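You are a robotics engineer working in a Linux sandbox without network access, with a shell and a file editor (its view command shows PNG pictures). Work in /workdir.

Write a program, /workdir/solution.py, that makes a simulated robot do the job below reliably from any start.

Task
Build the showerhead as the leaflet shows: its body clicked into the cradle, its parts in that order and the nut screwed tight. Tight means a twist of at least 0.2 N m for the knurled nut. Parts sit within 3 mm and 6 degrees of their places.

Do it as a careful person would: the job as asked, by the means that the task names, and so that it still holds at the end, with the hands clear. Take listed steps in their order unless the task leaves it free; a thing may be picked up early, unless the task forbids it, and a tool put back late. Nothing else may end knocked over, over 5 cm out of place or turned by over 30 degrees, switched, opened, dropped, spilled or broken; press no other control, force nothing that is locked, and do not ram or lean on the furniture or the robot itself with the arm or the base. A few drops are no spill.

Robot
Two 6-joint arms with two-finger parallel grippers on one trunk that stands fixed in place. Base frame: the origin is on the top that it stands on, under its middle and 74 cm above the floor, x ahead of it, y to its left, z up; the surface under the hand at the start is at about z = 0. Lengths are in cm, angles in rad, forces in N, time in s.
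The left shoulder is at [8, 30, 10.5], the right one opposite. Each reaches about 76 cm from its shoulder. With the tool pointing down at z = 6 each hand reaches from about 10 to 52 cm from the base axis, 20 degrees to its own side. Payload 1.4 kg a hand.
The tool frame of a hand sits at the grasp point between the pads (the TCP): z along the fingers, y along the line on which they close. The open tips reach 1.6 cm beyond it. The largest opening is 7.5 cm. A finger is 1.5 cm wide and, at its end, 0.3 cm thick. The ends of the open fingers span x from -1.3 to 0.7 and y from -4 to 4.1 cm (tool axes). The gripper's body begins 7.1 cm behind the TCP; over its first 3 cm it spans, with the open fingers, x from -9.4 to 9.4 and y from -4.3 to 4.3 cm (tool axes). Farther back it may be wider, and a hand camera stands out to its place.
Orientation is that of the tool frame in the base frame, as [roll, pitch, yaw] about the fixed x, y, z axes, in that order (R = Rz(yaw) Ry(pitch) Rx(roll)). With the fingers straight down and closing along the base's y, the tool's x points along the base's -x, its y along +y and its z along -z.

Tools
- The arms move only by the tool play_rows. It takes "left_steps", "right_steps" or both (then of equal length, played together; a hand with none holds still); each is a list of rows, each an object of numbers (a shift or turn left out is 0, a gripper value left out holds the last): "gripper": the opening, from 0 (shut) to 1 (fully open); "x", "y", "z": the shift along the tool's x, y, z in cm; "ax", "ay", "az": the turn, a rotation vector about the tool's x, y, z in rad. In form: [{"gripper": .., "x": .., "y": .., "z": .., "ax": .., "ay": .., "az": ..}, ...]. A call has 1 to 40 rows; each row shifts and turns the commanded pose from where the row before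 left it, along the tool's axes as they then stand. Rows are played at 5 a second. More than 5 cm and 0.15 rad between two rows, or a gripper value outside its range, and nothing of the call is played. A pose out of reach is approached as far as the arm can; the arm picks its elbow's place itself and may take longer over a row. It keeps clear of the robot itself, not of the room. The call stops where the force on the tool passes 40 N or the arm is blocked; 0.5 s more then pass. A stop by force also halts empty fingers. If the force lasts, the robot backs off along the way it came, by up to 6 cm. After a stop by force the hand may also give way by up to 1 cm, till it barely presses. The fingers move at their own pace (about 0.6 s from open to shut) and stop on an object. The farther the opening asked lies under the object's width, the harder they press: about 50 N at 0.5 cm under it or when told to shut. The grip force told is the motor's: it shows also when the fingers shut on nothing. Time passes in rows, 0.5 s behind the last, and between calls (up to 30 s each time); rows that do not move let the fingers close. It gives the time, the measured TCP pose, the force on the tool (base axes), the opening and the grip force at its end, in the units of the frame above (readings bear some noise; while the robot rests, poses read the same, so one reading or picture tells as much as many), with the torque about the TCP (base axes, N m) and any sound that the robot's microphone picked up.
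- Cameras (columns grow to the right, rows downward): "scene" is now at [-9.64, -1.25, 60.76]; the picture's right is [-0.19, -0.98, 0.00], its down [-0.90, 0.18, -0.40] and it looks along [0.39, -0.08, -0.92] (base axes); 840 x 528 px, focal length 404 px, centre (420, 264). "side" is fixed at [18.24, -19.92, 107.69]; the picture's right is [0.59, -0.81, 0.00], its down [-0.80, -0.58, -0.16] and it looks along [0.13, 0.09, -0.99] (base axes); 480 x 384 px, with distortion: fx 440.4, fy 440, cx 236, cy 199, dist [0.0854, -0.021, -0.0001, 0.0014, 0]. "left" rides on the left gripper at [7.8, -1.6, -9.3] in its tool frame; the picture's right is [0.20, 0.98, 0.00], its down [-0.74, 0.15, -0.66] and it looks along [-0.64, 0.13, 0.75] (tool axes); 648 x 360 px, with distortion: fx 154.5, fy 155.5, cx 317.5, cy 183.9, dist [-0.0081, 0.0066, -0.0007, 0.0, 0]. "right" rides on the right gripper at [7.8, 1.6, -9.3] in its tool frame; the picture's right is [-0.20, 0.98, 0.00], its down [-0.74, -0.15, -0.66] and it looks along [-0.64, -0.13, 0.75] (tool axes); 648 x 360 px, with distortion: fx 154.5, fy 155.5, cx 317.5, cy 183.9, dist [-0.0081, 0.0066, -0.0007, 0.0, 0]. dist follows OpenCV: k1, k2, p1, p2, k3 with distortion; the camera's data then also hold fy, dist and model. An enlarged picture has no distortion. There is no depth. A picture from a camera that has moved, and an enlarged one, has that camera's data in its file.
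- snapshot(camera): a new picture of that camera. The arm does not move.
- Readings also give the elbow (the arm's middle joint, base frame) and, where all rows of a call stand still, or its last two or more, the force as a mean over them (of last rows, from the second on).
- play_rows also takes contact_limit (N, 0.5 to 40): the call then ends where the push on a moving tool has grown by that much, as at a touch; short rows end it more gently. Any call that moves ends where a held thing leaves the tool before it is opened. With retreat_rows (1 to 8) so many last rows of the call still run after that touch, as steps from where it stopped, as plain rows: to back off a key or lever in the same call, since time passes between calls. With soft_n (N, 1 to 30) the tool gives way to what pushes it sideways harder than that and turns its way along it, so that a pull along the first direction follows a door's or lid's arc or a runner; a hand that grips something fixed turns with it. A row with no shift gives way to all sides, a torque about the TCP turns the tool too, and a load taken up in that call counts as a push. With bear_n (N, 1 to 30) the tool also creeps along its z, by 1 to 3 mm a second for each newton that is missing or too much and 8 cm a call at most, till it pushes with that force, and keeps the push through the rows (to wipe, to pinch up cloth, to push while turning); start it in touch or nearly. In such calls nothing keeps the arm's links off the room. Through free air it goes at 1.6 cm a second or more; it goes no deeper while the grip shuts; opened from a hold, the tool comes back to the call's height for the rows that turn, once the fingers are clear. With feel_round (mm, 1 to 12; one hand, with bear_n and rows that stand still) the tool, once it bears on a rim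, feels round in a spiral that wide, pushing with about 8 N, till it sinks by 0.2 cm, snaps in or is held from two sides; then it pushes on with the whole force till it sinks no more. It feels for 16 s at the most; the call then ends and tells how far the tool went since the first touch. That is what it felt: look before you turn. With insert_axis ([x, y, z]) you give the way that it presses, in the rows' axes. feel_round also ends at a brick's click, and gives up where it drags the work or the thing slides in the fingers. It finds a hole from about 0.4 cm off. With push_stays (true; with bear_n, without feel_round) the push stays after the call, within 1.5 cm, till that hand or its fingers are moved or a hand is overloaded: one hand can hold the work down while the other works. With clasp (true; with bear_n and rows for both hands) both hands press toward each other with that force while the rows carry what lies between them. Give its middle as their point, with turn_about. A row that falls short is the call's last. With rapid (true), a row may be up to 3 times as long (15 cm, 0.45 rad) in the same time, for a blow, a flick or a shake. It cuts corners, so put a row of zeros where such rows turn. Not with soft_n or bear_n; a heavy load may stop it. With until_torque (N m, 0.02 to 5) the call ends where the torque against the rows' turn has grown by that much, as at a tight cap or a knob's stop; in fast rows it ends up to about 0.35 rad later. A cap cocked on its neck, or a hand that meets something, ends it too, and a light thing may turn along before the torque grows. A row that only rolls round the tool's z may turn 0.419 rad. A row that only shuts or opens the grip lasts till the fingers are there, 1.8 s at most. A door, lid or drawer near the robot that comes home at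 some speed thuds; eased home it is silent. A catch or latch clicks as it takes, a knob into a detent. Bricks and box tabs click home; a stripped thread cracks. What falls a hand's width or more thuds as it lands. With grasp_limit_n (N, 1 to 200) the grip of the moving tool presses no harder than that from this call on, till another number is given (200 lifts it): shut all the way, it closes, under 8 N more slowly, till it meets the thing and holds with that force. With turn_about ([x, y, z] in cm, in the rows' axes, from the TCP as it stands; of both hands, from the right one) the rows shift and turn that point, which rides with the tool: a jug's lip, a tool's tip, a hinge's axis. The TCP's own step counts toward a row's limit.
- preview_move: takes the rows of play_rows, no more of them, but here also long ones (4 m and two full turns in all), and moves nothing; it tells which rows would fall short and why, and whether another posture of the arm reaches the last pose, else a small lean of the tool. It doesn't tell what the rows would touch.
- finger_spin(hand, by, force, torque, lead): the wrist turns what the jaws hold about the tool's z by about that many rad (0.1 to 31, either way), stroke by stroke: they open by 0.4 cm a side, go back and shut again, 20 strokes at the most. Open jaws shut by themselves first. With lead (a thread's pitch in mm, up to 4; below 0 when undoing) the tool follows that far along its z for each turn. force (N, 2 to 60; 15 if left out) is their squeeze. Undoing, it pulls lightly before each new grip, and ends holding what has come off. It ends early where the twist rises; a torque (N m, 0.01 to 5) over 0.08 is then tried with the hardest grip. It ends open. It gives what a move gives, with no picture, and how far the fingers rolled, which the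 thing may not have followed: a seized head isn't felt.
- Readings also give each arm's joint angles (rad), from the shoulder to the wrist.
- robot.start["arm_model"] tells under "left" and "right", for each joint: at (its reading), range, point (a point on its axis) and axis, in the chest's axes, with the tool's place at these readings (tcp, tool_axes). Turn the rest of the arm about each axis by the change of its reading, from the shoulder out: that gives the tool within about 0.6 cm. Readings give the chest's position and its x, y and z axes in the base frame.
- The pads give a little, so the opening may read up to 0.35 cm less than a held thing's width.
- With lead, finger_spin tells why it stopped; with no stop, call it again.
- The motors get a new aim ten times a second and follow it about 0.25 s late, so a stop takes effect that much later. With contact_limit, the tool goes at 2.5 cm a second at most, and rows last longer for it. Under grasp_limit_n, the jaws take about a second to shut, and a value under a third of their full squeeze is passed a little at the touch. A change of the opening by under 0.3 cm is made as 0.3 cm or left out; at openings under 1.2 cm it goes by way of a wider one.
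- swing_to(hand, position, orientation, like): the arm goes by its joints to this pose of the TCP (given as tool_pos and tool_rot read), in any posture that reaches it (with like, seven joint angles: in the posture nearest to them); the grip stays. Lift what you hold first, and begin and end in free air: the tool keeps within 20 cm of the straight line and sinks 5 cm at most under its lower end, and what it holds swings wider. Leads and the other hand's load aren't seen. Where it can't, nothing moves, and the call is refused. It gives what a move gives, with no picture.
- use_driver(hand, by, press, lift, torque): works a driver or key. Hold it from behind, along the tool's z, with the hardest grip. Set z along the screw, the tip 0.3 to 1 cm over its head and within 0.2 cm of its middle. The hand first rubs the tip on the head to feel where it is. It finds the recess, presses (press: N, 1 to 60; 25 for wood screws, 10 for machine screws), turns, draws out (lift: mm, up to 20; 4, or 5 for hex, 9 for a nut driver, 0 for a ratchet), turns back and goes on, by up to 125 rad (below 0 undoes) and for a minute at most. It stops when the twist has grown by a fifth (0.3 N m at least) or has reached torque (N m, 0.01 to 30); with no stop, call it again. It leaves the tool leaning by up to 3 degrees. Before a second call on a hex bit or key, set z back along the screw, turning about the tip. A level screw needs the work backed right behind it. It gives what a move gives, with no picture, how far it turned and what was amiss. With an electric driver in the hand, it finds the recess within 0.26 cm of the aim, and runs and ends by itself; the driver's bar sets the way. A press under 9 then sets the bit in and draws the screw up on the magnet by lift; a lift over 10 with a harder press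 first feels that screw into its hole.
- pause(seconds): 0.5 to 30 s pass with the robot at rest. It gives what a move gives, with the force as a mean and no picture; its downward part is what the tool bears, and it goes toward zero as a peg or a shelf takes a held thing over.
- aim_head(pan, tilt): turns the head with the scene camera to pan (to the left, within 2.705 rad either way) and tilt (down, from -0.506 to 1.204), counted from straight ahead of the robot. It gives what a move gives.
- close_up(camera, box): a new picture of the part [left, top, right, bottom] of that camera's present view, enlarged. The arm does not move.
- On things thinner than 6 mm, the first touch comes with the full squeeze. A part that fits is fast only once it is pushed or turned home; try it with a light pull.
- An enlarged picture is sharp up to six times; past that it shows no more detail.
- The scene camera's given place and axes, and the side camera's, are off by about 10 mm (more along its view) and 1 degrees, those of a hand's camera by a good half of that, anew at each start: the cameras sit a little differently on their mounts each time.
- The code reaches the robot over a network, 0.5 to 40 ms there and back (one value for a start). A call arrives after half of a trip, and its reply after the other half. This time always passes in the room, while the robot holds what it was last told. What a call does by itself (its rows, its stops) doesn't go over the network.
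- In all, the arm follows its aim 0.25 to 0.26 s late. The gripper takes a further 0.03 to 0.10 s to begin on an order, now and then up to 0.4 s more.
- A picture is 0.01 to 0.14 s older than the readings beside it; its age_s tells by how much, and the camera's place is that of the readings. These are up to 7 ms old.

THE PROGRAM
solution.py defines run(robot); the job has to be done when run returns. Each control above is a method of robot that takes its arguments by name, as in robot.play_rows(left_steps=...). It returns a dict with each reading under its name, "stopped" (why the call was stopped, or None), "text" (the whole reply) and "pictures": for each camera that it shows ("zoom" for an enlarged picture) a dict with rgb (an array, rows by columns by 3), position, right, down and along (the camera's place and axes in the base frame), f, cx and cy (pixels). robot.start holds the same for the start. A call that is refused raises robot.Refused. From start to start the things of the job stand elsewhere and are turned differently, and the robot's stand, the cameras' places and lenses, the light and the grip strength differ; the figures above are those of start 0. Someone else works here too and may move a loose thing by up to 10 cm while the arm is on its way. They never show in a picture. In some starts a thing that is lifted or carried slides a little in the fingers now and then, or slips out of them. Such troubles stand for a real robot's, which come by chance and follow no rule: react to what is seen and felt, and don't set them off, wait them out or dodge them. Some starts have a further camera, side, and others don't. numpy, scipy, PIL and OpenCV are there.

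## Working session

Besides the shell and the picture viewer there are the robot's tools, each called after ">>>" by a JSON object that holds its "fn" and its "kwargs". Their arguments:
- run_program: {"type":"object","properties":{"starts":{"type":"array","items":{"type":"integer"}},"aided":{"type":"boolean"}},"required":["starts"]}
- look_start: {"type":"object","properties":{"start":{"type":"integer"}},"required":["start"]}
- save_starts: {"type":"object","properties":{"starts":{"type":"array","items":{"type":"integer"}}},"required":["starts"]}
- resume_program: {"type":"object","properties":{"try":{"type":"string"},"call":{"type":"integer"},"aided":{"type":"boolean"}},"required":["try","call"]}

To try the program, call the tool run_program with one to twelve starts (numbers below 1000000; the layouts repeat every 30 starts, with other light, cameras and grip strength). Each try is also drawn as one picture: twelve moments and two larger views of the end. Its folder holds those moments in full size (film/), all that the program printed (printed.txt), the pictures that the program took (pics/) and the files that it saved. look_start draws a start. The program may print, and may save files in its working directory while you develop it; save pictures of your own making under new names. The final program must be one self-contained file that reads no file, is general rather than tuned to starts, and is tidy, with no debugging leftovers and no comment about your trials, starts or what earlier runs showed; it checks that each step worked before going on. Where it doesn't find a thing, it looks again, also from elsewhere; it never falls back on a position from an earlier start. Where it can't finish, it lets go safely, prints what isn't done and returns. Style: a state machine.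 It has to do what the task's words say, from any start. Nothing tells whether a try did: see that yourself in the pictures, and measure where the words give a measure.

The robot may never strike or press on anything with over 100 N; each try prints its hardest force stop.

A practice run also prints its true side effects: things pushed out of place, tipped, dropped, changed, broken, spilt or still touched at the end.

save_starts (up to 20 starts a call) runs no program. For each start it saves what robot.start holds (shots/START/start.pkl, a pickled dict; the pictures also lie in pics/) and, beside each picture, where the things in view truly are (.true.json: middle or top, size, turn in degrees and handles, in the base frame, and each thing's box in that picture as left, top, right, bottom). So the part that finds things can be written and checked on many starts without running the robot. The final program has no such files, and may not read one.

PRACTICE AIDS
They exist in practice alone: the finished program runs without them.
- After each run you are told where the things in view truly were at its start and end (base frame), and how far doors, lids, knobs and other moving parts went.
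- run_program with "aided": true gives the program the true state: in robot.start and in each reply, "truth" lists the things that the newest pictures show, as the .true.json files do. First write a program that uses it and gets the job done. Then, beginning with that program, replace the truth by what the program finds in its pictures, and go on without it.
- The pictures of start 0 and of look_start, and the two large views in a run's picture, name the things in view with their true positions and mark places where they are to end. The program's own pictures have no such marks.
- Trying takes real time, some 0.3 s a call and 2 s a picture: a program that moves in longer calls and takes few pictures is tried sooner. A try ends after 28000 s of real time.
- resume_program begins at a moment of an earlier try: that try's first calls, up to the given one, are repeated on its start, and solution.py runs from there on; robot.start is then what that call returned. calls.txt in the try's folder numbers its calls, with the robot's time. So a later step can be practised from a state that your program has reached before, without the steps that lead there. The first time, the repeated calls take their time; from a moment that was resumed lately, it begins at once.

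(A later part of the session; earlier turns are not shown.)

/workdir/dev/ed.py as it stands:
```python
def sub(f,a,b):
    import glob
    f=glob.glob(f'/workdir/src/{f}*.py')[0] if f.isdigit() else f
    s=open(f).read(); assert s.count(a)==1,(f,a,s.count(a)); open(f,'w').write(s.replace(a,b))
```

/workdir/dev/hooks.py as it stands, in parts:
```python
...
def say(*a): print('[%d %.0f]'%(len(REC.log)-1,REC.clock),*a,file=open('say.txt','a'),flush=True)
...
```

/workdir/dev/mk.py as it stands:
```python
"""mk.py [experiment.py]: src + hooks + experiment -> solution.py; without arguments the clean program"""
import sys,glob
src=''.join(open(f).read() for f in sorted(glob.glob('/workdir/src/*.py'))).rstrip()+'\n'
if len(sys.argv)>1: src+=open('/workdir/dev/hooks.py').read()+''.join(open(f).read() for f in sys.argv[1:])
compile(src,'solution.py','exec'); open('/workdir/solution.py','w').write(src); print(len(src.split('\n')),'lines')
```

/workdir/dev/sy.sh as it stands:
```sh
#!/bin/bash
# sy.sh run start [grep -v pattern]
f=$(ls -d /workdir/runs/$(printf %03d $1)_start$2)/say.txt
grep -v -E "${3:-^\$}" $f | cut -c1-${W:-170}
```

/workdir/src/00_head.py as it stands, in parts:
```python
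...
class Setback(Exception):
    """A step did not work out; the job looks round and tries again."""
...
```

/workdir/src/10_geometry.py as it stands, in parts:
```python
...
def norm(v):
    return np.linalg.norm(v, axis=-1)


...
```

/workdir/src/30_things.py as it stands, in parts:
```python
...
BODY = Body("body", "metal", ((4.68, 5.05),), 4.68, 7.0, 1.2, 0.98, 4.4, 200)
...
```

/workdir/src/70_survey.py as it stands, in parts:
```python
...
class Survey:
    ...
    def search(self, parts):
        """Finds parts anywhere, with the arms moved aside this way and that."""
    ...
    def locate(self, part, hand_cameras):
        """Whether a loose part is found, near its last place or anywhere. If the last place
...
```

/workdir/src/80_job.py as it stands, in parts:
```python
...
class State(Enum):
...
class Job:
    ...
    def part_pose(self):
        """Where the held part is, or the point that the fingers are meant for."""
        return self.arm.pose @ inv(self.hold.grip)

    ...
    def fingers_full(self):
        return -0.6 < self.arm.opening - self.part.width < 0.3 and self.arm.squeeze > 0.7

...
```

>>> {"fn": "run_program", "kwargs": {"starts": [39,42,45,48,50,52], "aided": true}}

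```text
start 39: the program ran to its end; ended at 2535 s after 3630 calls; force stops 0; side effects: none; picture: runs/034_start39/film.png
truly, at the start (base frame, cm): mesh strainer middle [7.8, 9.3, 0.4], turned 108.0 degrees; pleated filter middle [18.6, 6.3, 0.5], turned 90.0 degrees; bead cartridge middle [13.3, -9.9, 0.5], turned 118.0 degrees; spray rotor middle [42.8, 7.5, 0.4], turned -168.0 degrees; spindle seal middle [40.3, -19.9, 0.4], turned 144.0 degrees; spray plate middle [45.0, -4.3, 0.8], turned 96.0 degrees; showerhead body middle [41.9, -45.2, 3.5], turned -109.0 degrees; knurled nut middle [22.5, -20.7, 0.7], turned 173.0 degrees; showerhead leaflet middle [66.2, -18.2, 13.3], turned -94.0 degrees
truly, at the end (base frame, cm): mesh strainer middle [29.2, -5.6, 4.7], turned 48.0 degrees; pleated filter middle [18.6, 6.3, 0.5], turned 90.0 degrees; bead cartridge middle [13.3, -9.9, 0.5], turned 118.0 degrees; spray rotor middle [42.8, 7.5, 0.4], turned -168.0 degrees; spindle seal middle [40.3, -19.9, 0.4], turned 144.0 degrees; spray plate middle [45.0, -4.3, 0.8], turned 96.0 degrees; showerhead body middle [30.9, -14.6, 4.7], turned -90.0 degrees; knurled nut middle [22.5, -20.7, 0.7], turned 173.0 degrees
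body, seat: the held thing left the tool
strainer, thread: the held thing left the tool
strainer, press: its top is -0.5 cm off its place
strainer, locate: it is not in sight
strainer, locate: it is not in sight
strainer, locate: it is not in sight
strainer, locate: it is not in sight
strainer, locate: it is not in sight
strainer, locate: it is not in sight
strainer, locate: it is not in sight
strainer, locate: it is not in sight
strainer, locate: it is not in sight
strainer, locate: it is not in sight
not done: strainer, filter, cartridge, rotor, seal, plate, nut

start 42: the program ran to its end; ended at 882 s after 829 calls; force stops 0; side effects: none; picture: runs/034_start42/film.png
truly, at the start (base frame, cm): mesh strainer middle [36.1, 27.8, 0.4], turned 71.0 degrees; pleated filter middle [20.2, 8.2, 0.5], turned -80.0 degrees; bead cartridge middle [32.7, 13.2, 0.5], turned -128.0 degrees; spray rotor middle [14.5, -9.0, 0.4], turned -68.0 degrees; spindle seal middle [24.4, 18.6, 0.4], turned -163.0 degrees; spray plate middle [47.3, 10.0, 0.8], turned 23.0 degrees; showerhead body middle [37.9, -34.6, 3.5], turned -15.0 degrees; knurled nut middle [45.6, -17.0, 0.7], turned 20.0 degrees; showerhead leaflet middle [66.5, -4.9, 13.3], turned -92.0 degrees
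truly, at the end (base frame, cm): mesh strainer middle [31.1, -2.0, 2.3], turned 26.0 degrees; pleated filter middle [31.0, -2.0, 3.2], turned -114.0 degrees; bead cartridge middle [31.0, -1.9, 4.2], turned -139.0 degrees; spray rotor middle [31.0, -2.0, 5.1], turned -80.0 degrees; spindle seal middle [31.0, -2.0, 6.5], turned 118.0 degrees; spray plate middle [47.3, 10.0, 0.8], turned 23.0 degrees; showerhead body middle [31.0, -9.6, 4.7], turned -90.0 degrees; knurled nut middle [45.6, -17.0, 0.7], turned 20.0 degrees
body, seat: the held thing left the tool
body, seat: the held thing left the tool
body, seat: the held thing left the tool
seal, thread: the held thing left the tool
seal, choose: no arm can take it
seal, choose: no arm can take it
seal, choose: no arm can take it
seal, choose: no arm can take it
seal, choose: no arm can take it
seal, choose: no arm can take it
seal, choose: no arm can take it
seal, choose: no arm can take it
seal, choose: no arm can take it
seal, choose: no arm can take it
seal, choose: no arm can take it
not done: seal, plate, nut

start 45: the program ran to its end; ended at 2581 s after 2663 calls; force stops 0; side effects: none; picture: runs/034_start45/film.png
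truly, at the start (base frame, cm): mesh strainer middle [18.0, 13.9, 0.4], turned -55.0 degrees; pleated filter middle [30.1, 39.6, 0.5], turned 144.0 degrees; bead cartridge middle [34.8, 25.8, 0.5], turned -115.0 degrees; spray rotor middle [22.7, -1.7, 0.4], turned -69.0 degrees; spindle seal middle [40.7, -6.0, 0.4], turned 147.0 degrees; spray plate middle [42.4, 8.7, 0.8], turned -78.0 degrees; showerhead body middle [33.9, -34.2, 3.5], turned -65.0 degrees; knurled nut middle [14.6, -7.8, 0.7], turned -101.0 degrees; showerhead leaflet middle [62.9, -9.6, 13.3], turned -89.0 degrees
truly, at the end (base frame, cm): mesh strainer middle [31.0, 8.0, 2.3], turned 1.0 degrees; pleated filter middle [31.0, 8.0, 3.2], turned 77.0 degrees; bead cartridge middle [31.7, 10.6, 6.1], turned 131.0 degrees; spray rotor middle [22.7, -1.7, 0.4], turned -69.0 degrees; spindle seal middle [40.7, -6.0, 0.4], turned 147.0 degrees; spray plate middle [42.4, 8.7, 0.8], turned -78.0 degrees; showerhead body middle [31.0, 0.4, 4.7], turned -90.0 degrees; knurled nut middle [14.6, -7.8, 0.7], turned -101.0 degrees; showerhead leaflet middle [62.9, -9.6, 13.3], turned -89.0 degrees
body, seat: the held thing left the tool
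body, seat: the held thing left the tool
body, seat: the held thing left the tool
cartridge, thread: the held thing left the tool
cartridge, press: its top is +3.0 cm off its place
cartridge, press: its top is -0.5 cm off its place
cartridge, locate: it is not in sight
cartridge, locate: it is not in sight
cartridge, locate: it is not in sight
cartridge, locate: it is not in sight
cartridge, locate: it is not in sight
cartridge, locate: it is not in sight
cartridge, locate: it is not in sight
cartridge, locate: it is not in sight
cartridge, locate: it is not in sight
cartridge, locate: it is not in sight
not done: cartridge, rotor, seal, plate, nut

start 48: the program ran to its end; ended at 2918 s after 4100 calls; force stops 0; side effects: none; picture: runs/034_start48/film.png
truly, at the start (base frame, cm): mesh strainer middle [42.5, 27.0, 0.4], turned -85.0 degrees; pleated filter middle [18.0, -12.3, 0.5], turned 7.0 degrees; bead cartridge middle [41.5, 14.2, 0.5], turned 65.0 degrees; spray rotor middle [42.4, 1.7, 0.4], turned 61.0 degrees; spindle seal middle [26.9, 16.8, 0.4], turned -93.0 degrees; spray plate middle [13.1, -2.0, 0.8], turned -167.0 degrees; showerhead body middle [40.2, -27.5, 3.5], turned 62.0 degrees; knurled nut middle [33.2, 11.1, 0.7], turned 80.0 degrees; showerhead leaflet middle [64.7, 1.0, 13.3], turned -82.0 degrees
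truly, at the end (base frame, cm): mesh strainer middle [31.0, -1.9, 2.3], turned -130.0 degrees; pleated filter middle [28.8, -2.9, 5.5], turned 163.0 degrees; bead cartridge middle [41.5, 14.2, 0.5], turned 65.0 degrees; spray rotor middle [42.4, 1.7, 0.4], turned 61.0 degrees; spindle seal middle [26.9, 16.8, 0.4], turned -93.0 degrees; spray plate middle [13.0, -1.8, 0.8], turned -167.0 degrees; showerhead body middle [31.0, -9.6, 4.7], turned -90.0 degrees; knurled nut middle [33.2, 11.1, 0.7], turned 80.0 degrees
body, seat: the held thing left the tool
body, seat: the held thing left the tool
body, seat: the held thing left the tool
body, seat: it hangs on the pegs
filter, thread: the held thing left the tool
filter, press: its top is -0.5 cm off its place
filter, locate: it is not in sight
filter, locate: it is not in sight
filter, locate: it is not in sight
filter, locate: it is not in sight
filter, locate: it is not in sight
filter, locate: it is not in sight
filter, locate: it is not in sight
filter, locate: it is not in sight
filter, locate: it is not in sight
filter, locate: it is not in sight
not done: filter, cartridge, rotor, seal, plate, nut

start 50: the program ran to its end; ended at 1212 s after 1324 calls; force stops 0; side effects: none; picture: runs/034_start50/film.png
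truly, at the start (base frame, cm): mesh strainer middle [11.0, 13.7, 0.4], turned -26.0 degrees; pleated filter middle [19.3, 0.6, 0.5], turned -28.0 degrees; bead cartridge middle [29.1, 27.0, 0.5], turned 1.0 degrees; spray rotor middle [25.7, 13.5, 0.4], turned 153.0 degrees; spindle seal middle [15.3, -12.2, 0.4], turned 173.0 degrees; spray plate middle [50.9, -3.3, 0.8], turned -160.0 degrees; showerhead body middle [22.6, -41.5, 3.5], turned -119.0 degrees; knurled nut middle [47.2, -14.7, 0.7], turned 143.0 degrees; showerhead leaflet middle [68.2, -1.9, 13.3], turned -90.0 degrees
truly, at the end (base frame, cm): mesh strainer middle [31.0, -2.0, 2.3], turned -85.0 degrees; pleated filter middle [31.0, -2.0, 3.2], turned -73.0 degrees; bead cartridge middle [31.0, -2.0, 4.2], turned -44.0 degrees; spray rotor middle [31.0, -2.0, 5.1], turned 127.0 degrees; spindle seal middle [30.9, -1.8, 8.1], turned -170.0 degrees; spray plate middle [51.4, -2.9, 0.8], turned -164.0 degrees; showerhead body middle [31.0, -9.6, 4.7], turned -90.0 degrees; knurled nut middle [47.2, -14.7, 0.7], turned 143.0 degrees
body, seat: the held thing left the tool
body, seat: the held thing left the tool
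body, seat: the held thing left the tool
strainer, thread: the held thing left the tool
rotor, thread: the held thing left the tool
seal, thread: the held thing left the tool
seal, choose: no arm can take it
seal, choose: no arm can take it
seal, choose: no arm can take it
seal, choose: no arm can take it
seal, choose: no arm can take it
seal, choose: no arm can take it
seal, choose: no arm can take it
seal, choose: no arm can take it
seal, choose: no arm can take it
seal, choose: no arm can take it
seal, choose: no arm can take it
not done: seal, plate, nut

start 52: the program ran to its end; ended at 1605 s after 1362 calls; force stops 0; side effects: none; picture: runs/034_start52/film.png
truly, at the start (base frame, cm): mesh strainer middle [31.3, 20.4, 0.4], turned -8.0 degrees; pleated filter middle [18.7, 16.6, 0.5], turned 106.0 degrees; bead cartridge middle [47.4, 18.4, 0.5], turned -125.0 degrees; spray rotor middle [29.2, 33.7, 0.4], turned -76.0 degrees; spindle seal middle [51.9, 34.9, 0.4], turned -112.0 degrees; spray plate middle [45.9, 0.7, 0.8], turned 137.0 degrees; showerhead body middle [41.8, -24.4, 3.5], turned 50.0 degrees; knurled nut middle [21.6, -15.5, 0.7], turned 80.0 degrees; showerhead leaflet middle [68.0, -1.4, 13.3], turned -93.0 degrees
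truly, at the end (base frame, cm): mesh strainer middle [31.0, 8.0, 2.3], turned -118.0 degrees; pleated filter middle [31.0, 8.0, 3.2], turned 162.0 degrees; bead cartridge middle [31.0, 8.0, 4.2], turned -159.0 degrees; spray rotor middle [31.0, 8.0, 5.1], turned -132.0 degrees; spindle seal middle [31.0, 8.0, 5.9], turned -153.0 degrees; spray plate middle [31.0, 8.1, 6.5], turned 125.0 degrees; showerhead body middle [38.6, 8.9, 4.7], turned 7.0 degrees; knurled nut middle [31.0, 8.0, 8.0], turned 79.0 degrees
body, seat: the held thing left the tool
body, seat: the held thing left the tool
body, set_down: stopped in row 10 (left hand): the held thing left the tool; the commanded pose is now the measured one
body, seat: the held thing left the tool
cartridge, thread: the held thing left the tool
seal, thread: the held thing left the tool
the showerhead is built
```

```bash
cd /workdir; ls runs | tail -12; for s in 39 42 45 48 50 52; do echo "--- $s"; grep -E "DROP|SETBACK|DONE|ERROR|CLICK" runs/034_start$s/say.txt | grep -v "not in sight\|no arm can\|the held thing left the tool$" | cut -c1-170 | grep -v DONE; done
```

```text
031_start46
031_start47
031_start49
031_start54
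031_start56
031_start60
034_start39
034_start42
034_start45
034_start48
034_start50
034_start52
--- 39
[156 216]   DROP body route from [-0.08 -0.08  5.63] to [-0.07 -0.19  1.3 ] tilt 0 w 0.0
[185 249] == CLICK body
[223 307]   DROP strainer route from [-0.49 -0.52 10.23] to [-1.57 -1.89  1.7 ] tilt 118 w 0.0
[554 543] !! SETBACK its top is -0.5 cm off its place
--- 42
[152 203]   DROP body route from [14.78  1.84  6.55] to [11.67  9.49 -0.8 ] tilt 10 w 0.0
[207 258]   DROP body low from [-0.05  0.01  4.28] to [-0.06 -0.05  1.3 ] tilt 0 w 0.64
[234 293]   DROP body route from [19.37  3.59  6.25] to [20.67  7.39 -1.  ] tilt 12 w 0.0
[301 365] == CLICK body
[644 766]   DROP seal over from [0.02 0.02 8.72] to [-0.06 -0.05  5.9 ] tilt 10 w 1.65
--- 45
[156 232]   DROP body route from [7.85 3.08 6.91] to [ 8.94  8.14 -1.  ] tilt 12 w 0.0
[204 283]   DROP body low from [-0.39 -0.45  4.15] to [0.07 0.12 1.3 ] tilt 0 w 0.63
[268 350]   DROP body over from [0.11 0.04 5.41] to [0.07 0.12 1.3 ] tilt 0 w 0.0
[295 381] == CLICK body
[461 583]   DROP cartridge route from [-0.63  0.15 10.08] to [-2.63  0.82  2.8 ] tilt 132 w 0.0
[681 798] !! SETBACK its top is +3.0 cm off its place
[697 821] !! SETBACK its top is -0.5 cm off its place
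--- 48
[156 224]   DROP body route from [13.07  4.88  6.1 ] to [9.43 5.3  1.1 ] tilt 0 w 0.0
[224 302]   DROP body low from [-0.46 -0.19  4.33] to [0.13 0.06 1.3 ] tilt 0 w 0.65
[277 367]   DROP body low from [-0.19 -0.21  3.94] to [0.13 0.06 1.3 ] tilt 0 w 0.64
[307 400] !! SETBACK it hangs on the pegs
[363 482] == CLICK body
[470 624]   DROP filter route from [ 0.46 -1.16 10.32] to [ 0.92 -2.14  1.9 ] tilt 120 w 0.0
[812 859] !! SETBACK its top is -0.5 cm off its place
--- 50
[213 256]   DROP body route from [9.5  2.9  6.49] to [8.53 2.4  0.9 ] tilt 15 w 0.0
[277 322]   DROP body low from [-0.29 -0.23  4.19] to [ 0.06 -0.26  1.3 ] tilt 0 w 0.66
[336 384]   DROP body over from [-0.07  0.06  5.24] to [-0.04 -0.26  1.3 ] tilt 0 w 0.0
[361 412] == CLICK body
[412 470]   DROP strainer over from [0.02 0.02 8.74] to [-0.04 -0.26  1.9 ] tilt 0 w 0.0
[966 902]   DROP rotor over from [0.01 0.05 8.69] to [-0.04 -0.26  4.7 ] tilt 0 w 0.0
[1219 1142]   DROP seal route from [-0.15 -0.16  9.88] to [-0.24 -0.36  6.9 ] tilt 42 w 1.48
--- 52
[165 231]   DROP body route from [12.79  6.4   6.71] to [11.89  9.43 -0.8 ] tilt 21 w 0.0
[219 291]   DROP body low from [-0.39 -0.15  4.2 ] to [-0.18  0.25  0.9 ] tilt 12 w 0.65
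[225 305] !! SETBACK stopped in row 10 (left hand): the held thing left the tool; the commanded pose is now the measured one
[262 354]   DROP body route from [ 1.98 -2.49  5.62] to [ 2.29 -0.33 -1.5 ] tilt 34 w 0.0
[533 600] == CLICK body
[715 812]   DROP cartridge over from [0.09 0.04 8.68] to [-0.08 -0.12  3.7 ] tilt 0 w 0.0
[1021 1109]   DROP seal route from [-9.63 13.54  8.19] to [-9.78 13.38  0.  ] tilt 0 w 1.45
```

```bash
cd /workdir; cat > dev/moved.py <<'E'
"""moved.py run start name: when a thing's true place changed"""
import sys,pickle,numpy as np
run=f'/workdir/runs/{int(sys.argv[1]):03d}_start{sys.argv[2]}'; last=None; lc=0
for i,(n,k,e) in enumerate(pickle.load(open(run+'/log.pkl','rb'))):
    for t in e.get('truth') or []:
        if t['name'].endswith(sys.argv[3]):
            c=np.array(t['centre'])
            if last is None or abs(c-last).max()>.11: print(lc,i,c,t.get('tilt')); last=c
            lc=i
E
python dev/moved.py 34 50 plate; python dev/moved.py 34 48 plate; dev/sy.sh 34 42 'sight|aside|examine head' | awk -F'[][ ]' '$2>=630 && $2<=680' | head -30; dev/sy.sh 34 50 'sight|aside' | awk -F'[][ ]' '$2>=1215 && $2<=1240' | head -14; grep -h "grip.*" runs/034_start{42,50,52}/say.txt | grep -E " w 1\.[3-6]" | awk '{for(i=1;i<NF;i++) if($i=="w") printf "%s ", $(i+1)}'
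```

```text
0 0 [50.9 -3.3  0.8] 0
279 280 [51.3 -3.   0.8] 0
0 0 [13.1 -2.   0.8] 0
152 153 [13.  -1.8  0.8] 0
[630 754]   settle left [ 0.01 -0.04  0.07] 0.006
[631 754]   probe [-0.04 -0.03  0.  ] -0.03901790037982414
[631 754]   grip [0.57] w 1.35 in tool [ 0.38 -0.1   1.9 ] lean 0.4 [31.06 -2.14  8.68] err [-0.04 -0.24 -0.12] tilt 1
[632 754]   trueup 0.93 [0.01 0.03 0.02]
[644 766]   DROP seal over from [0.02 0.02 8.72] to [-0.06 -0.05  5.9 ] tilt 10 w 1.65
[644 766] !! SETBACK the held thing left the tool
[644 766] == RECOVER seal
[648 775] == LOCATE seal
[655 778]   examine scene seal 0.40 [11.76 31.01  1.26] err [-19.24  33.01  -4.64] tilt 10
[659 780]   examine scene seal 0.45 [ 12.52 -31.8    1.06] err [-18.48 -29.8   -4.84] tilt 10
[660 780]   examine scene seal 0.11 [ 30.99 -21.33   1.3 ] err [ -0.01 -19.33  -4.6 ] tilt 10
[667 783]   examine scene seal 0.47 [79.58 20.22  1.42] err [48.58 22.22 -4.48] tilt 10
[668 783]   examine scene seal 0.49 [79.38 21.78  1.55] err [48.38 23.78 -4.35] tilt 10
[672 785]   examine scene seal 0.45 [12.07 30.47  1.2 ] err [-18.93  32.47  -4.7 ] tilt 10
[1219 1142]   DROP seal route from [-0.15 -0.16  9.88] to [-0.24 -0.36  6.9 ] tilt 42 w 1.48
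[1219 1142] !! SETBACK the held thing left the tool
[1219 1142] == RECOVER seal
[1223 1150] == LOCATE seal
[1230 1153]   examine scene seal 0.26 [12.3  30.82  1.29] err [-18.6   32.62  -5.61] tilt 42
[1234 1155]   examine scene seal 0.44 [ 12.74 -31.94   1.22] err [-18.16 -30.14  -5.68] tilt 42
[1235 1155]   examine scene seal 0.13 [ 31.15 -21.53   1.23] err [  0.25 -19.73  -5.67] tilt 42
1.35 1.35 1.35 1.35 1.35 1.4 1.4 1.55 1.55 1.43 1.43 1.43 1.43 1.43 
```

```bash
cd /workdir; for s in 42 50; do grep "examine scene seal" runs/034_start$s/say.txt | awk '{ if ($6>0.5) print }' | sed -n 2,6p | cut -c1-120; done; cat > dev/moved.py <<'E'
"""moved.py run start name: when a thing's true place changed"""
import sys,pickle,numpy as np
run=f'/workdir/runs/{int(sys.argv[1]):03d}_start{sys.argv[2]}'; last=None; lc=0
for i,(n,k,e) in enumerate(pickle.load(open(run+'/log.pkl','rb'))):
    for t in (e.get('truth') or []) if n in ('close_up','start') else []:
        if t['name'].endswith(sys.argv[3]):
            c=np.array(t['centre'])
            if last is None or abs(c-last).max()>.11: print(lc,i,c,t.get('tilt')); last=c
            lc=i
E
python dev/moved.py 34 50 plate; python dev/moved.py 34 48 plate;  dev/sy.sh 34 48 'sight|examine scene' | awk -F'[][ ]' '$2>=100 && $2<=156' | cut -c1-150;  dev/sy.sh 34 50 'sight|examine scene' | awk -F'[][ ]' '$2>=210 && $2<=281' | cut -c1-150
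```

```text
[591 706]   examine scene seal 0.88 [24.52 18.65 -0.08] err [ 0.12  0.05 -0.08]
[745 828]   examine scene seal 0.57 [79.18 20.27  1.56] err [48.18 22.27 -4.34] tilt 10
[760 838]   examine scene seal 0.59 [79.32 20.69  1.49] err [48.32 22.69 -4.41] tilt 10
[775 847]   examine scene seal 0.57 [79.4  20.38  1.46] err [48.4  22.38 -4.44] tilt 10
[782 851]   examine scene seal 0.55 [79.09 20.41  1.67] err [48.09 22.41 -4.23] tilt 10
[1197 1112]   examine scene seal 0.87 [ 15.63 -12.37  -0.09] err [ 0.33 -0.17 -0.09]
[1245 1160]   examine scene seal 0.58 [79.27 23.15  1.61] err [48.37 24.95 -5.29] tilt 42
[1252 1165]   examine scene seal 0.59 [79.56 22.8   1.53] err [48.66 24.6  -5.37] tilt 42
[1259 1170]   examine scene seal 0.59 [79.2 23.4  1.7] err [48.3 25.2 -5.2] tilt 42
[1266 1174]   examine scene seal 0.59 [79.36 23.54  1.53] err [48.46 25.34 -5.37] tilt 42
0 0 [50.9 -3.3  0.8] 0
277 288 [51.4 -2.9  0.8] 0
0 0 [13.1 -2.   0.8] 0
150 156 [13.  -1.8  0.8] 0
[111 152]   route right [(17, -19, 12), (17, -20, 11)]
[127 184]   calib right [2.9 0.8 0.4 2.3 1.3 2.3 1.2 1.1 1.3] [ 0.7  0.2 -0.7 -0.2 -1.  -0.  -0.   0.2 -0.2  0.5  0.4  1.3 -0.8  0.3  1.7  0.4 -0.2 -0
[128 193]   aside right [-0.8   0.31 -0.16 -0.45 -0.    0.01]
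[128 193]   calibrated right True 9
[128 193] == LOCATE body
[133 194]   handle scene 1.00 [ 36.53 -34.15  -0.01] err [-0.1   0.06 -0.01] yaw 0.4
[133 194] == CHOOSE body
[133 194]   hold right cost 2.5 tilt -0.00 [-0.23  0.27  0.04 -0.31 -0.02 -0.69]
[133 194] == PICK body
[136 198]   examine right body 0.71 [ 36.69 -33.98   0.16] err [0.06 0.23 0.16] yaw 0.4
[137 198]   handle right 0.98 [ 36.69 -33.98   0.16] err [0.06 0.23 0.16] yaw 0.1
[140 201]   examine right body 0.58 [ 36.79 -34.     0.12] err [0.16 0.21 0.12] yaw 0.1
[148 209]   grip [0.82 0.84 0.49 0.87] w 0.88 in tool [0.03 0.04 5.43] lean 0.5 [ 36.82 -34.06   0.09] err [0.19 0.15 0.09] yaw 0.2
[150 212]   grip [0.87 0.83 0.54 0.83] w 0.88 in tool [0.02 0.02 5.42] lean 1.0 [ 36.71 -34.08   5.16] err [-0.12  0.23  0.46] yaw 0.2 tilt 1
[150 212] == SEAT body
[150 212]   route right [(36, -33, 11), (31, -2, 12)]
[156 224]   DROP body route from [13.07  4.88  6.1 ] to [9.43 5.3  1.1 ] tilt 0 w 0.0
[156 224] !! SETBACK the held thing left the tool
[156 224] == RECOVER body
[213 256]   DROP body route from [9.5  2.9  6.49] to [8.53 2.4  0.9 ] tilt 15 w 0.0
[213 256] !! SETBACK the held thing left the tool
[213 256] == RECOVER body
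[216 260]   route right [(41, -31, 14), (32, -57, 14)]
[218 265]   aside right [-0.81  0.3  -0.15 -0.46 -0.    0.  ]
[218 265] == LOCATE body
[223 266]   handle scene 0.99 [ 33.95 -11.84   2.21] err [ 0.29 -1.26  1.31] yaw -0.6 tilt 15
[223 266] == CHOOSE body
[224 268]   aside right [-0.8   0.3  -0.15 -0.45  0.01  0.  ]
[224 268]   hold left cost 2.4 tilt 0.30 [-0.89  0.52 -0.38 -0.61 -0.02  0.64]
[224 268] == PICK body
[227 274]   examine left body 0.67 [ 34.1  -11.74   2.2 ] err [ 0.44 -1.17  1.3 ] yaw -3.2 tilt 15
[228 274]   handle left 1.00 [ 34.1  -11.74   2.2 ] err [ 0.44 -1.17  1.3 ] yaw -0.2 tilt 15
[232 279]   examine left body 0.60 [ 33.89 -11.88   2.21] err [ 0.23 -1.31  1.31] yaw 0.9 tilt 15
[237 285]   settle left [-0.21  0.11 -0.24] 0.010
[241 288]   grip [0.91 0.91 0.63 0.38] w 0.9 in tool [ 1.15 -0.02  5.26] lean 14.8 [ 33.93 -11.81   2.22] err [ 0.27 -1.24  1.32] yaw 0.9 tilt 15
[243 291]   grip [0.85 0.83 0.48 0.4 ] w 0.9 in tool [ 1.15 -0.    5.26] lean 12.7 [33.22 -9.79  6.14] err [ 0.26 -1.02  1.24] yaw 1.0 tilt 13
[243 291] == SEAT body
[245 292]   grip [0.94 0.94 0.65 0.54] w 0.9 in tool [ 1.15 -0.    5.27] lean 1.1 [31.24 -1.7   5.44] err [ 0.31 -0.1   0.54] yaw 0.8 tilt 2
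[246 292]   trueup 0.93 [0.05 0.07 0.08]
[256 304]   settle left [-0.02 -0.01 -0.1 ] 0.002
[257 304]   grip [0.93 0.93 0.6  0.65] w 0.9 in tool [1.15 0.01 5.27] lean 0.1 [31.31 -2.1   5.32] err [ 0.28 -0.1   0.32] yaw 1.0 tilt 1
[258 304]   trueup 0.93 [0.09 0.08 0.17]
[267 314]   settle left [-0.07  0.07 -0.25] 0.007
[268 314]   grip [0.95 0.92 0.57 0.54] w 0.9 in tool [1.14 0.02 5.27] lean 0.3 [31.29 -2.04  5.24] err [ 0.36 -0.14  0.24] yaw 1.1 tilt 1
[269 314]   trueup 0.93 [0.08 0.07 0.04]
[277 322]   DROP body low from [-0.29 -0.23  4.19] to [ 0.06 -0.26  1.3 ] tilt 0 w 0.66
[277 322] !! SETBACK the held thing left the tool
[277 322] == RECOVER body
[279 325] == SET_DOWN body
[279 325]   route left [(39, 15, 11), (40, 20, 11)]
```

```bash
cd /workdir; python - <<'E'
import glob,re,collections
D=collections.defaultdict(list); W=collections.defaultdict(list)
for f in sorted(glob.glob('runs/03[014]_start*/say.txt')+glob.glob('runs/029_start*/say.txt')):
    w0=None
    for l in open(f):
        m=re.search(r'== (\w+) (\w+)',l)
        if m:
            st,part=m.groups()
            if st=='PICK': w0=None
        m=re.search(r' grip \[.*?\] w ([\d.]+)',l)
        if m:
            w=float(m[1])
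            if w0 is None: w0=w; W[part].append(w)
            elif abs(w-w0)>.05: D[part].append((f[5:16],st,round(w-w0,2)))
for p in W: print(p,min(W[p]),max(W[p]),len(W[p]),sorted(set(D[p]))[:12])
E
```

```text
body 0.88 0.92 47 [('034_start48', 'SEAT', -0.24), ('034_start52', 'PICK', -0.25)]
strainer 5.52 5.71 24 [('031_start43', 'THREAD', -0.1), ('034_start52', 'THREAD', -0.14)]
filter 5.56 5.71 23 []
cartridge 5.5 5.7 22 [('031_start49', 'THREAD', -0.06)]
rotor 5.41 5.51 21 []
seal 1.35 1.88 24 [('029_start2/', 'THREAD', 0.24), ('029_start21', 'THREAD', 0.25), ('029_start3/', 'THREAD', 0.26), ('029_start5/', 'THREAD', 0.23), ('029_start7/', 'THREAD', 0.21), ('029_start8/', 'THREAD', 0.24), ('031_start34', 'THREAD', 0.17), ('031_start36', 'THREAD', 0.21), ('031_start40', 'THREAD', 0.24), ('031_start43', 'THREAD', 0.3), ('031_start44', 'THREAD', 0.26), ('031_start47', 'PICK', -0.37)]
plate 3.6 3.72 17 [('031_start36', 'THREAD', -0.09)]
nut 2.57 2.68 19 [('030_start3/', 'PICK', -0.06)]
```

```bash
cd /workdir; python - <<'E'
import sys; sys.path.insert(0,'dev')
from ed import sub
sub('80','''        if self.survey.locate(self.part, [self.cameras[arm] for arm in self.holds.arms]):
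            return State.CHOOSE
        if self.visits[self.part, State.THREAD] and not self.visits[self.part, State.PRESS]:
            return State.PRESS  # it may have slipped onto the spindle
        raise Setback("it is not in sight")
''','''        if not self.survey.locate(self.part, [self.cameras[arm] for arm in self.holds.arms]):
            raise Setback("it is not in sight")
        return State.CHOOSE
''')
sub('80','''        if self.held and not self.fingers_full() and not self.threaded:
            self.survey.fallen = self.part
''','''        if self.held and not self.fingers_full() and not self.threaded:
            self.survey.fallen = self.part
            off_axis = norm((self.part_pose() - self.cradle)[:2, 3])
            self.threaded = self.part is not BODY and off_axis < 1.0  # it may have slipped onto the spindle
''')
E
awk 'length>120{print FILENAME": "FNR}' src/*.py; python dev/mk.py; rm -rf tmp/src_035; cp -r src tmp/src_035
```

```text
2089 lines
```

>>> {"fn": "run_program", "kwargs": {"starts": [53,55,57,58,59,61,69,72,75,78,80,76]}}

```text
start 53: the program ran to its end; ended at 1382 s after 1042 calls; force stops 0; side effects: none; picture: runs/035_start53/film.png
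truly, at the start (base frame, cm): mesh strainer middle [48.2, 23.1, 0.4], turned -75.0 degrees; pleated filter middle [17.9, -15.2, 0.5], turned 98.0 degrees; bead cartridge middle [28.9, 19.2, 0.5], turned 4.0 degrees; spray rotor middle [22.4, 29.8, 0.4], turned 132.0 degrees; spindle seal middle [25.6, 11.8, 0.4], turned -157.0 degrees; spray plate middle [47.8, -5.5, 0.8], turned 95.0 degrees; showerhead body middle [31.0, -38.9, 3.5], turned 130.0 degrees; knurled nut middle [36.8, 21.4, 0.7], turned -65.0 degrees; showerhead leaflet middle [64.2, -2.6, 13.3], turned -89.0 degrees
truly, at the end (base frame, cm): mesh strainer middle [31.0, -2.0, 2.3], turned -97.0 degrees; pleated filter middle [31.0, -2.1, 3.2], turned 131.0 degrees; bead cartridge middle [31.0, -2.0, 4.2], turned -19.0 degrees; spray rotor middle [31.0, -2.0, 5.1], turned 30.0 degrees; spindle seal middle [31.0, -2.0, 5.9], turned 179.0 degrees; spray plate middle [31.0, -1.9, 6.5], turned 107.0 degrees; showerhead body middle [31.0, -9.6, 4.7], turned -90.0 degrees; knurled nut middle [31.0, -2.0, 8.0], turned -114.0 degrees
seal, thread: it did not go onto the spindle
nut, start_nut: its thread does not catch
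the showerhead is built

start 55: the program ran to its end; ended at 1019 s after 753 calls; force stops 0; side effects: none; picture: runs/035_start55/film.png
truly, at the start (base frame, cm): mesh strainer middle [45.3, 22.5, 0.4], turned 105.0 degrees; pleated filter middle [17.6, 25.1, 0.5], turned 171.0 degrees; bead cartridge middle [25.6, 15.6, 0.5], turned 150.0 degrees; spray rotor middle [13.6, -1.8, 0.4], turned -123.0 degrees; spindle seal middle [40.3, -14.7, 0.4], turned 28.0 degrees; spray plate middle [40.4, 0.4, 0.8], turned -16.0 degrees; showerhead body middle [37.2, -38.7, 3.5], turned -66.0 degrees; knurled nut middle [27.8, 7.6, 0.7], turned -41.0 degrees; showerhead leaflet middle [60.8, -10.3, 13.3], turned -81.0 degrees
truly, at the end (base frame, cm): mesh strainer middle [26.0, -2.0, 2.3], turned 60.0 degrees; pleated filter middle [26.0, -1.9, 3.2], turned -20.0 degrees; bead cartridge middle [26.0, -2.0, 4.2], turned 127.0 degrees; spray rotor middle [26.0, -2.0, 5.1], turned -179.0 degrees; spindle seal middle [26.0, -2.0, 5.9], turned 64.0 degrees; spray plate middle [26.0, -2.0, 6.5], turned -6.0 degrees; showerhead body middle [26.0, -9.6, 4.7], turned -90.0 degrees; knurled nut middle [26.0, -2.0, 8.0], turned 4.0 degrees
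the showerhead is built

start 57: the program ran to its end; ended at 1024 s after 768 calls; force stops 0; side effects: none; picture: runs/035_start57/film.png
truly, at the start (base frame, cm): mesh strainer middle [30.0, 13.4, 0.4], turned 36.0 degrees; pleated filter middle [12.4, 0.9, 0.5], turned -102.0 degrees; bead cartridge middle [41.6, -0.8, 0.5], turned 37.0 degrees; spray rotor middle [42.9, 13.0, 0.4], turned -102.0 degrees; spindle seal middle [16.6, 13.4, 0.4], turned -159.0 degrees; spray plate middle [13.4, -10.9, 0.8], turned 41.0 degrees; showerhead body middle [27.1, -40.0, 3.5], turned -170.0 degrees; knurled nut middle [48.1, -20.6, 0.7], turned -146.0 degrees; showerhead leaflet middle [64.7, -0.6, 13.3], turned -89.0 degrees
truly, at the end (base frame, cm): mesh strainer middle [31.0, -7.0, 2.3], turned 13.0 degrees; pleated filter middle [31.0, -7.0, 3.2], turned -136.0 degrees; bead cartridge middle [31.1, -7.0, 4.2], turned 59.0 degrees; spray rotor middle [31.1, -7.0, 5.1], turned -136.0 degrees; spindle seal middle [30.9, -7.0, 5.9], turned 169.0 degrees; spray plate middle [31.0, -7.0, 6.5], turned 41.0 degrees; showerhead body middle [31.0, -14.6, 4.7], turned -90.0 degrees; knurled nut middle [31.0, -7.0, 8.0], turned -94.0 degrees
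the showerhead is built

start 58: the program ran to its end; ended at 1191 s after 969 calls; force stops 0; side effects: none; picture: runs/035_start58/film.png
truly, at the start (base frame, cm): mesh strainer middle [10.5, -4.1, 0.4], turned 58.0 degrees; pleated filter middle [43.2, -11.1, 0.5], turned 43.0 degrees; bead cartridge middle [32.4, 18.0, 0.5], turned -33.0 degrees; spray rotor middle [20.3, -10.2, 0.4], turned -49.0 degrees; spindle seal middle [3.6, 14.3, 0.4], turned 59.0 degrees; spray plate middle [44.0, 28.0, 0.8], turned -29.0 degrees; showerhead body middle [44.7, -37.3, 3.5], turned -100.0 degrees; knurled nut middle [21.3, -27.9, 0.7], turned 169.0 degrees; showerhead leaflet middle [66.6, 3.5, 13.3], turned -86.0 degrees
truly, at the end (base frame, cm): mesh strainer middle [31.0, -1.9, 2.3], turned 81.0 degrees; pleated filter middle [31.0, -2.0, 3.2], turned 65.0 degrees; bead cartridge middle [31.0, -1.9, 4.2], turned -56.0 degrees; spray rotor middle [31.0, -2.0, 5.1], turned -36.0 degrees; spindle seal middle [43.6, 6.4, 0.9], turned -75.0 degrees; spray plate middle [44.0, 28.0, 0.8], turned -29.0 degrees; showerhead body middle [31.0, -9.6, 4.7], turned -90.0 degrees; knurled nut middle [21.3, -27.9, 0.7], turned 169.0 degrees
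seal, thread: it did not go onto the spindle
seal, thread: it did not go onto the spindle
seal, thread: it did not go onto the spindle
seal, thread: it did not go onto the spindle
seal, thread: it did not go onto the spindle
seal, thread: it did not go onto the spindle
seal, thread: it did not go onto the spindle
seal, set_down: stopped in row 3 (right hand): the held thing left the tool; the commanded pose is now the measured one
seal, thread: it did not go onto the spindle
seal, pick: the hand camera does not find it
not done: seal, plate, nut

start 59: the program ran to its end; ended at 1032 s after 757 calls; force stops 0; side effects: none; picture: runs/035_start59/film.png
truly, at the start (base frame, cm): mesh strainer middle [32.1, 21.5, 0.4], turned 109.0 degrees; pleated filter middle [12.9, -0.4, 0.5], turned -180.0 degrees; bead cartridge middle [13.4, -12.3, 0.5], turned 111.0 degrees; spray rotor middle [19.6, 16.5, 0.4], turned 145.0 degrees; spindle seal middle [44.1, 11.4, 0.4], turned -131.0 degrees; spray plate middle [41.7, -2.2, 0.8], turned -31.0 degrees; showerhead body middle [33.3, -47.1, 3.5], turned -28.0 degrees; knurled nut middle [18.9, -29.7, 0.7], turned -77.0 degrees; showerhead leaflet middle [60.6, -2.9, 13.3], turned -90.0 degrees
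truly, at the end (base frame, cm): mesh strainer middle [26.0, -7.0, 2.3], turned 75.0 degrees; pleated filter middle [26.0, -7.0, 3.2], turned 158.0 degrees; bead cartridge middle [26.0, -6.9, 4.2], turned 31.0 degrees; spray rotor middle [26.0, -6.9, 5.1], turned 123.0 degrees; spindle seal middle [26.0, -7.0, 6.0], turned -163.0 degrees; spray plate middle [26.0, -7.0, 6.5], turned -20.0 degrees; showerhead body middle [26.0, -14.6, 4.7], turned -90.0 degrees; knurled nut middle [26.0, -7.0, 8.0], turned -24.0 degrees
the showerhead is built

start 61: the program ran to its end; ended at 1619 s after 1222 calls; force stops 0; side effects: none; picture: runs/035_start61/film.png
truly, at the start (base frame, cm): mesh strainer middle [6.5, 16.2, 0.4], turned -173.0 degrees; pleated filter middle [54.2, 22.1, 0.5], turned -55.0 degrees; bead cartridge middle [15.3, -0.2, 0.5], turned -121.0 degrees; spray rotor middle [48.8, 32.8, 0.4], turned 5.0 degrees; spindle seal middle [22.6, 4.3, 0.4], turned 35.0 degrees; spray plate middle [46.2, 10.9, 0.8], turned -170.0 degrees; showerhead body middle [39.4, -31.3, 3.5], turned -145.0 degrees; knurled nut middle [41.8, -4.7, 0.7], turned 174.0 degrees; showerhead leaflet middle [65.5, -6.9, 13.3], turned -88.0 degrees
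truly, at the end (base frame, cm): mesh strainer middle [31.0, 8.1, 2.3], turned 141.0 degrees; pleated filter middle [31.0, 8.0, 3.2], turned -89.0 degrees; bead cartridge middle [31.0, 8.0, 4.2], turned -88.0 degrees; spray rotor middle [31.0, 8.0, 5.1], turned -29.0 degrees; spindle seal middle [31.0, 8.0, 6.0], turned 161.0 degrees; spray plate middle [31.0, 8.0, 6.5], turned -175.0 degrees; showerhead body middle [31.0, 0.4, 4.7], turned -90.0 degrees; knurled nut middle [31.0, 8.0, 8.0], turned 175.0 degrees
seal, thread: it did not go onto the spindle
seal, pick: stopped in row 4 (right hand): the held thing left the tool; the commanded pose is now the measured one
seal, thread: it did not go onto the spindle
seal, thread: it did not go onto the spindle
nut, start_nut: its thread does not catch
the showerhead is built

start 69: the program ran to its end; ended at 2540 s after 1890 calls; force stops 0; side effects: none; picture: runs/035_start69/film.png
truly, at the start (base frame, cm): mesh strainer middle [7.8, 9.3, 0.4], turned 108.0 degrees; pleated filter middle [18.6, 6.3, 0.5], turned 90.0 degrees; bead cartridge middle [13.3, -9.9, 0.5], turned 118.0 degrees; spray rotor middle [42.8, 7.5, 0.4], turned -168.0 degrees; spindle seal middle [40.3, -19.9, 0.4], turned 144.0 degrees; spray plate middle [45.0, -4.3, 0.8], turned 96.0 degrees; showerhead body middle [41.9, -45.2, 3.5], turned -109.0 degrees; knurled nut middle [22.5, -20.7, 0.7], turned 173.0 degrees; showerhead leaflet middle [66.2, -18.2, 13.3], turned -94.0 degrees
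truly, at the end (base frame, cm): mesh strainer middle [31.0, -7.0, 2.3], turned 51.0 degrees; pleated filter middle [31.0, -7.0, 3.2], turned 64.0 degrees; bead cartridge middle [31.1, -7.0, 4.2], turned 111.0 degrees; spray rotor middle [31.1, -7.0, 5.1], turned 156.0 degrees; spindle seal middle [33.2, -6.3, 5.8], turned 149.0 degrees; spray plate middle [31.0, -7.0, 6.8], turned 57.0 degrees; showerhead body middle [31.0, -14.6, 4.7], turned -90.0 degrees; knurled nut middle [31.0, -7.0, 8.5], turned -175.0 degrees
seal, thread: it did not go onto the spindle
seal, thread: it did not go onto the spindle
seal, thread: it did not go onto the spindle
seal, thread: it did not go onto the spindle
seal, thread: it did not go onto the spindle
seal, thread: it did not go onto the spindle
seal, thread: it did not go onto the spindle
seal, thread: it did not go onto the spindle
seal, press: its top is +1.0 cm off its place
nut, start_nut: its thread does not catch
nut, start_nut: its thread does not catch
nut, start_nut: its thread does not catch
nut, start_nut: its thread does not catch
nut, start_nut: its thread does not catch
nut, start_nut: its thread does not catch
nut, screw: it binds before it is home
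nut, screw: it binds before it is home
nut, screw: it binds before it is home
nut, screw: it binds before it is home
nut, screw: stopped in row 7 (left hand): the held thing left the tool; the commanded pose is now the measured one
nut, screw: it binds before it is home
nut, screw: it is not on the spindle
not done: nut

start 72: the program ran to its end; ended at 1049 s after 757 calls; force stops 0; side effects: none; picture: runs/035_start72/film.png
truly, at the start (base frame, cm): mesh strainer middle [36.1, 27.8, 0.4], turned 71.0 degrees; pleated filter middle [20.2, 8.2, 0.5], turned -80.0 degrees; bead cartridge middle [32.7, 13.2, 0.5], turned -128.0 degrees; spray rotor middle [14.5, -9.0, 0.4], turned -68.0 degrees; spindle seal middle [24.4, 18.6, 0.4], turned -163.0 degrees; spray plate middle [47.3, 10.0, 0.8], turned 23.0 degrees; showerhead body middle [37.9, -34.6, 3.5], turned -15.0 degrees; knurled nut middle [45.6, -17.0, 0.7], turned 20.0 degrees; showerhead leaflet middle [66.5, -4.9, 13.3], turned -92.0 degrees
truly, at the end (base frame, cm): mesh strainer middle [31.0, -2.0, 2.3], turned 16.0 degrees; pleated filter middle [31.0, -2.0, 3.2], turned -114.0 degrees; bead cartridge middle [31.0, -2.0, 4.2], turned -139.0 degrees; spray rotor middle [31.0, -2.0, 5.1], turned -79.0 degrees; spindle seal middle [31.0, -1.9, 5.9], turned 152.0 degrees; spray plate middle [31.0, -2.0, 6.5], turned -11.0 degrees; showerhead body middle [31.0, -9.6, 4.7], turned -90.0 degrees; knurled nut middle [31.0, -2.0, 8.0], turned 63.0 degrees
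the showerhead is built

start 75: the program ran to its end; ended at 1134 s after 828 calls; force stops 0; side effects: none; picture: runs/035_start75/film.png
truly, at the start (base frame, cm): mesh strainer middle [18.0, 13.9, 0.4], turned -55.0 degrees; pleated filter middle [30.1, 39.6, 0.5], turned 144.0 degrees; bead cartridge middle [34.8, 25.8, 0.5], turned -115.0 degrees; spray rotor middle [22.7, -1.7, 0.4], turned -69.0 degrees; spindle seal middle [40.7, -6.0, 0.4], turned 147.0 degrees; spray plate middle [42.4, 8.7, 0.8], turned -78.0 degrees; showerhead body middle [33.9, -34.2, 3.5], turned -65.0 degrees; knurled nut middle [14.6, -7.8, 0.7], turned -101.0 degrees; showerhead leaflet middle [62.9, -9.6, 13.3], turned -89.0 degrees
truly, at the end (base frame, cm): mesh strainer middle [31.1, 8.0, 2.3], turned 1.0 degrees; pleated filter middle [31.0, 8.0, 3.2], turned 77.0 degrees; bead cartridge middle [31.1, 8.0, 4.2], turned 166.0 degrees; spray rotor middle [31.0, 8.0, 5.1], turned -114.0 degrees; spindle seal middle [31.0, 8.0, 5.9], turned 137.0 degrees; spray plate middle [31.0, 8.0, 6.5], turned -87.0 degrees; showerhead body middle [31.0, 0.4, 4.7], turned -90.0 degrees; knurled nut middle [31.0, 8.0, 8.0], turned -32.0 degrees; showerhead leaflet middle [62.9, -9.6, 13.3], turned -89.0 degrees
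plate, thread: stopped in row 6 (left hand): the held thing left the tool; the commanded pose is now the measured one
the showerhead is built

start 78: the program ran to its end; ended at 1122 s after 817 calls; force stops 0; side effects: none; picture: runs/035_start78/film.png
truly, at the start (base frame, cm): mesh strainer middle [42.5, 27.0, 0.4], turned -85.0 degrees; pleated filter middle [18.0, -12.3, 0.5], turned 7.0 degrees; bead cartridge middle [41.5, 14.2, 0.5], turned 65.0 degrees; spray rotor middle [42.4, 1.7, 0.4], turned 61.0 degrees; spindle seal middle [26.9, 16.8, 0.4], turned -93.0 degrees; spray plate middle [13.1, -2.0, 0.8], turned -167.0 degrees; showerhead body middle [40.2, -27.5, 3.5], turned 62.0 degrees; knurled nut middle [33.2, 11.1, 0.7], turned 80.0 degrees; showerhead leaflet middle [64.7, 1.0, 13.3], turned -82.0 degrees
truly, at the end (base frame, cm): mesh strainer middle [30.9, -2.0, 2.3], turned -131.0 degrees; pleated filter middle [31.0, -2.0, 3.2], turned 19.0 degrees; bead cartridge middle [31.0, -2.0, 4.2], turned 42.0 degrees; spray rotor middle [31.0, -2.0, 5.1], turned 38.0 degrees; spindle seal middle [31.0, -2.0, 6.0], turned -119.0 degrees; spray plate middle [30.9, -2.0, 6.5], turned 158.0 degrees; showerhead body middle [31.0, -9.6, 4.7], turned -90.0 degrees; knurled nut middle [31.0, -2.0, 8.0], turned 123.0 degrees
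the showerhead is built

start 80: the program ran to its end; ended at 1039 s after 772 calls; force stops 0; side effects: none; picture: runs/035_start80/film.png
truly, at the start (base frame, cm): mesh strainer middle [11.0, 13.7, 0.4], turned -26.0 degrees; pleated filter middle [19.3, 0.6, 0.5], turned -28.0 degrees; bead cartridge middle [29.1, 27.0, 0.5], turned 1.0 degrees; spray rotor middle [25.7, 13.5, 0.4], turned 153.0 degrees; spindle seal middle [15.3, -12.2, 0.4], turned 173.0 degrees; spray plate middle [50.9, -3.3, 0.8], turned -160.0 degrees; showerhead body middle [22.6, -41.5, 3.5], turned -119.0 degrees; knurled nut middle [47.2, -14.7, 0.7], turned 143.0 degrees; showerhead leaflet middle [68.2, -1.9, 13.3], turned -90.0 degrees
truly, at the end (base frame, cm): mesh strainer middle [31.0, -2.0, 2.3], turned -88.0 degrees; pleated filter middle [31.0, -2.0, 3.2], turned -67.0 degrees; bead cartridge middle [31.0, -1.9, 4.2], turned -44.0 degrees; spray rotor middle [31.0, -2.0, 5.1], turned 142.0 degrees; spray plate middle [30.9, -2.0, 6.5], turned -144.0 degrees; showerhead body middle [31.0, -9.6, 4.7], turned -90.0 degrees; knurled nut middle [31.0, -2.0, 8.0], turned 176.0 degrees
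the showerhead is built

start 76: the program ran to its end; ended at 662 s after 454 calls; force stops 0; side effects: none; picture: runs/035_start76/film.png
truly, at the start (base frame, cm): mesh strainer middle [33.2, 8.1, 0.4], turned 131.0 degrees; pleated filter middle [1.9, -17.4, 0.5], turned 16.0 degrees; bead cartridge middle [31.6, -28.8, 0.5], turned 132.0 degrees; spray rotor middle [17.3, -19.2, 0.4], turned -67.0 degrees; spindle seal middle [22.3, 15.4, 0.4], turned 29.0 degrees; spray plate middle [46.9, -3.7, 0.8], turned -6.0 degrees; showerhead body middle [57.0, -37.4, 3.5], turned 44.0 degrees; knurled nut middle [29.2, 1.3, 0.7], turned -174.0 degrees; showerhead leaflet middle [56.3, 13.0, 13.3], turned -46.0 degrees
truly, at the end (base frame, cm): mesh strainer middle [37.5, -14.8, 2.3], turned 98.0 degrees; pleated filter middle [1.9, -17.4, 0.5], turned 16.0 degrees; bead cartridge middle [31.6, -28.8, 0.5], turned 132.0 degrees; spray rotor middle [17.3, -19.2, 0.4], turned -67.0 degrees; spindle seal middle [22.3, 15.4, 0.4], turned 29.0 degrees; spray plate middle [46.9, -3.7, 0.8], turned -6.0 degrees; showerhead body middle [42.8, -20.3, 4.7], turned -45.0 degrees; knurled nut middle [29.2, 1.3, 0.7], turned -174.0 degrees; showerhead leaflet middle [56.3, 13.0, 13.3], turned -46.0 degrees
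filter, pick: the right arm fell short
filter, pick: the right arm fell short
filter, pick: the right arm fell short
filter, pick: the right arm fell short
filter, pick: the right arm fell short
filter, pick: the right arm fell short
filter, pick: the right arm fell short
filter, pick: the right arm fell short
filter, pick: the right arm fell short
filter, pick: the right arm fell short
filter, pick: the right arm fell short
filter, pick: the right arm fell short
not done: filter, cartridge, rotor, seal, plate, nut
```

```bash
cd /workdir; ls runs/035_start58 | head; ls runs/035_start58/pics | wc -l; sed -n 520,560p runs/035_start58/calls.txt | cut -c1-200; grep -c . runs/035_start58/printed.txt; diff tmp/src_031/80_job.py src/80_job.py | grep -n -i "seal"; grep SEAL\ = tmp/src_031/30_things.py
```

```text
calls.txt
film
film.png
pics
printed.txt
solution.py
518
520 658.9 s close_up
521 661.5 s play_rows
522 662.6 s play_rows
523 662.6 s close_up
524 662.7 s close_up
525 664.4 s play_rows
526 665.5 s play_rows
527 666.7 s play_rows
528 667.8 s play_rows
529 668.9 s play_rows
530 670.0 s play_rows
531 671.1 s play_rows
532 672.2 s play_rows
533 673.4 s play_rows
534 674.5 s play_rows
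535 674.5 s close_up
536 674.5 s close_up
537 675.6 s play_rows
538 676.8 s play_rows
539 677.9 s play_rows
540 679.0 s play_rows
541 680.1 s play_rows
542 681.2 s play_rows
543 682.4 s play_rows
544 683.5 s play_rows
545 684.6 s play_rows
546 684.6 s close_up
547 684.6 s close_up
548 685.8 s play_rows
549 686.9 s play_rows
550 688.0 s play_rows
551 689.1 s play_rows
552 690.2 s play_rows
553 691.3 s play_rows
554 693.7 s play_rows
555 693.7 s close_up
556 694.8 s play_rows
557 696.5 s play_rows
558 700.6 s play_rows
559 701.7 s play_rows
560 704.2 s play_rows
11
55:<         arm.grip(part.width - 0.25 if part is SEAL else 0, part.squeeze)
57:>         arm.grip(part.width - 0.3 if part is SEAL else 0, part.squeeze)
SEAL = Part("seal", "dark", disc(0.91, 0.81), 0.9, 0.8, 5.5, 1.8, 0.68, 4)
```

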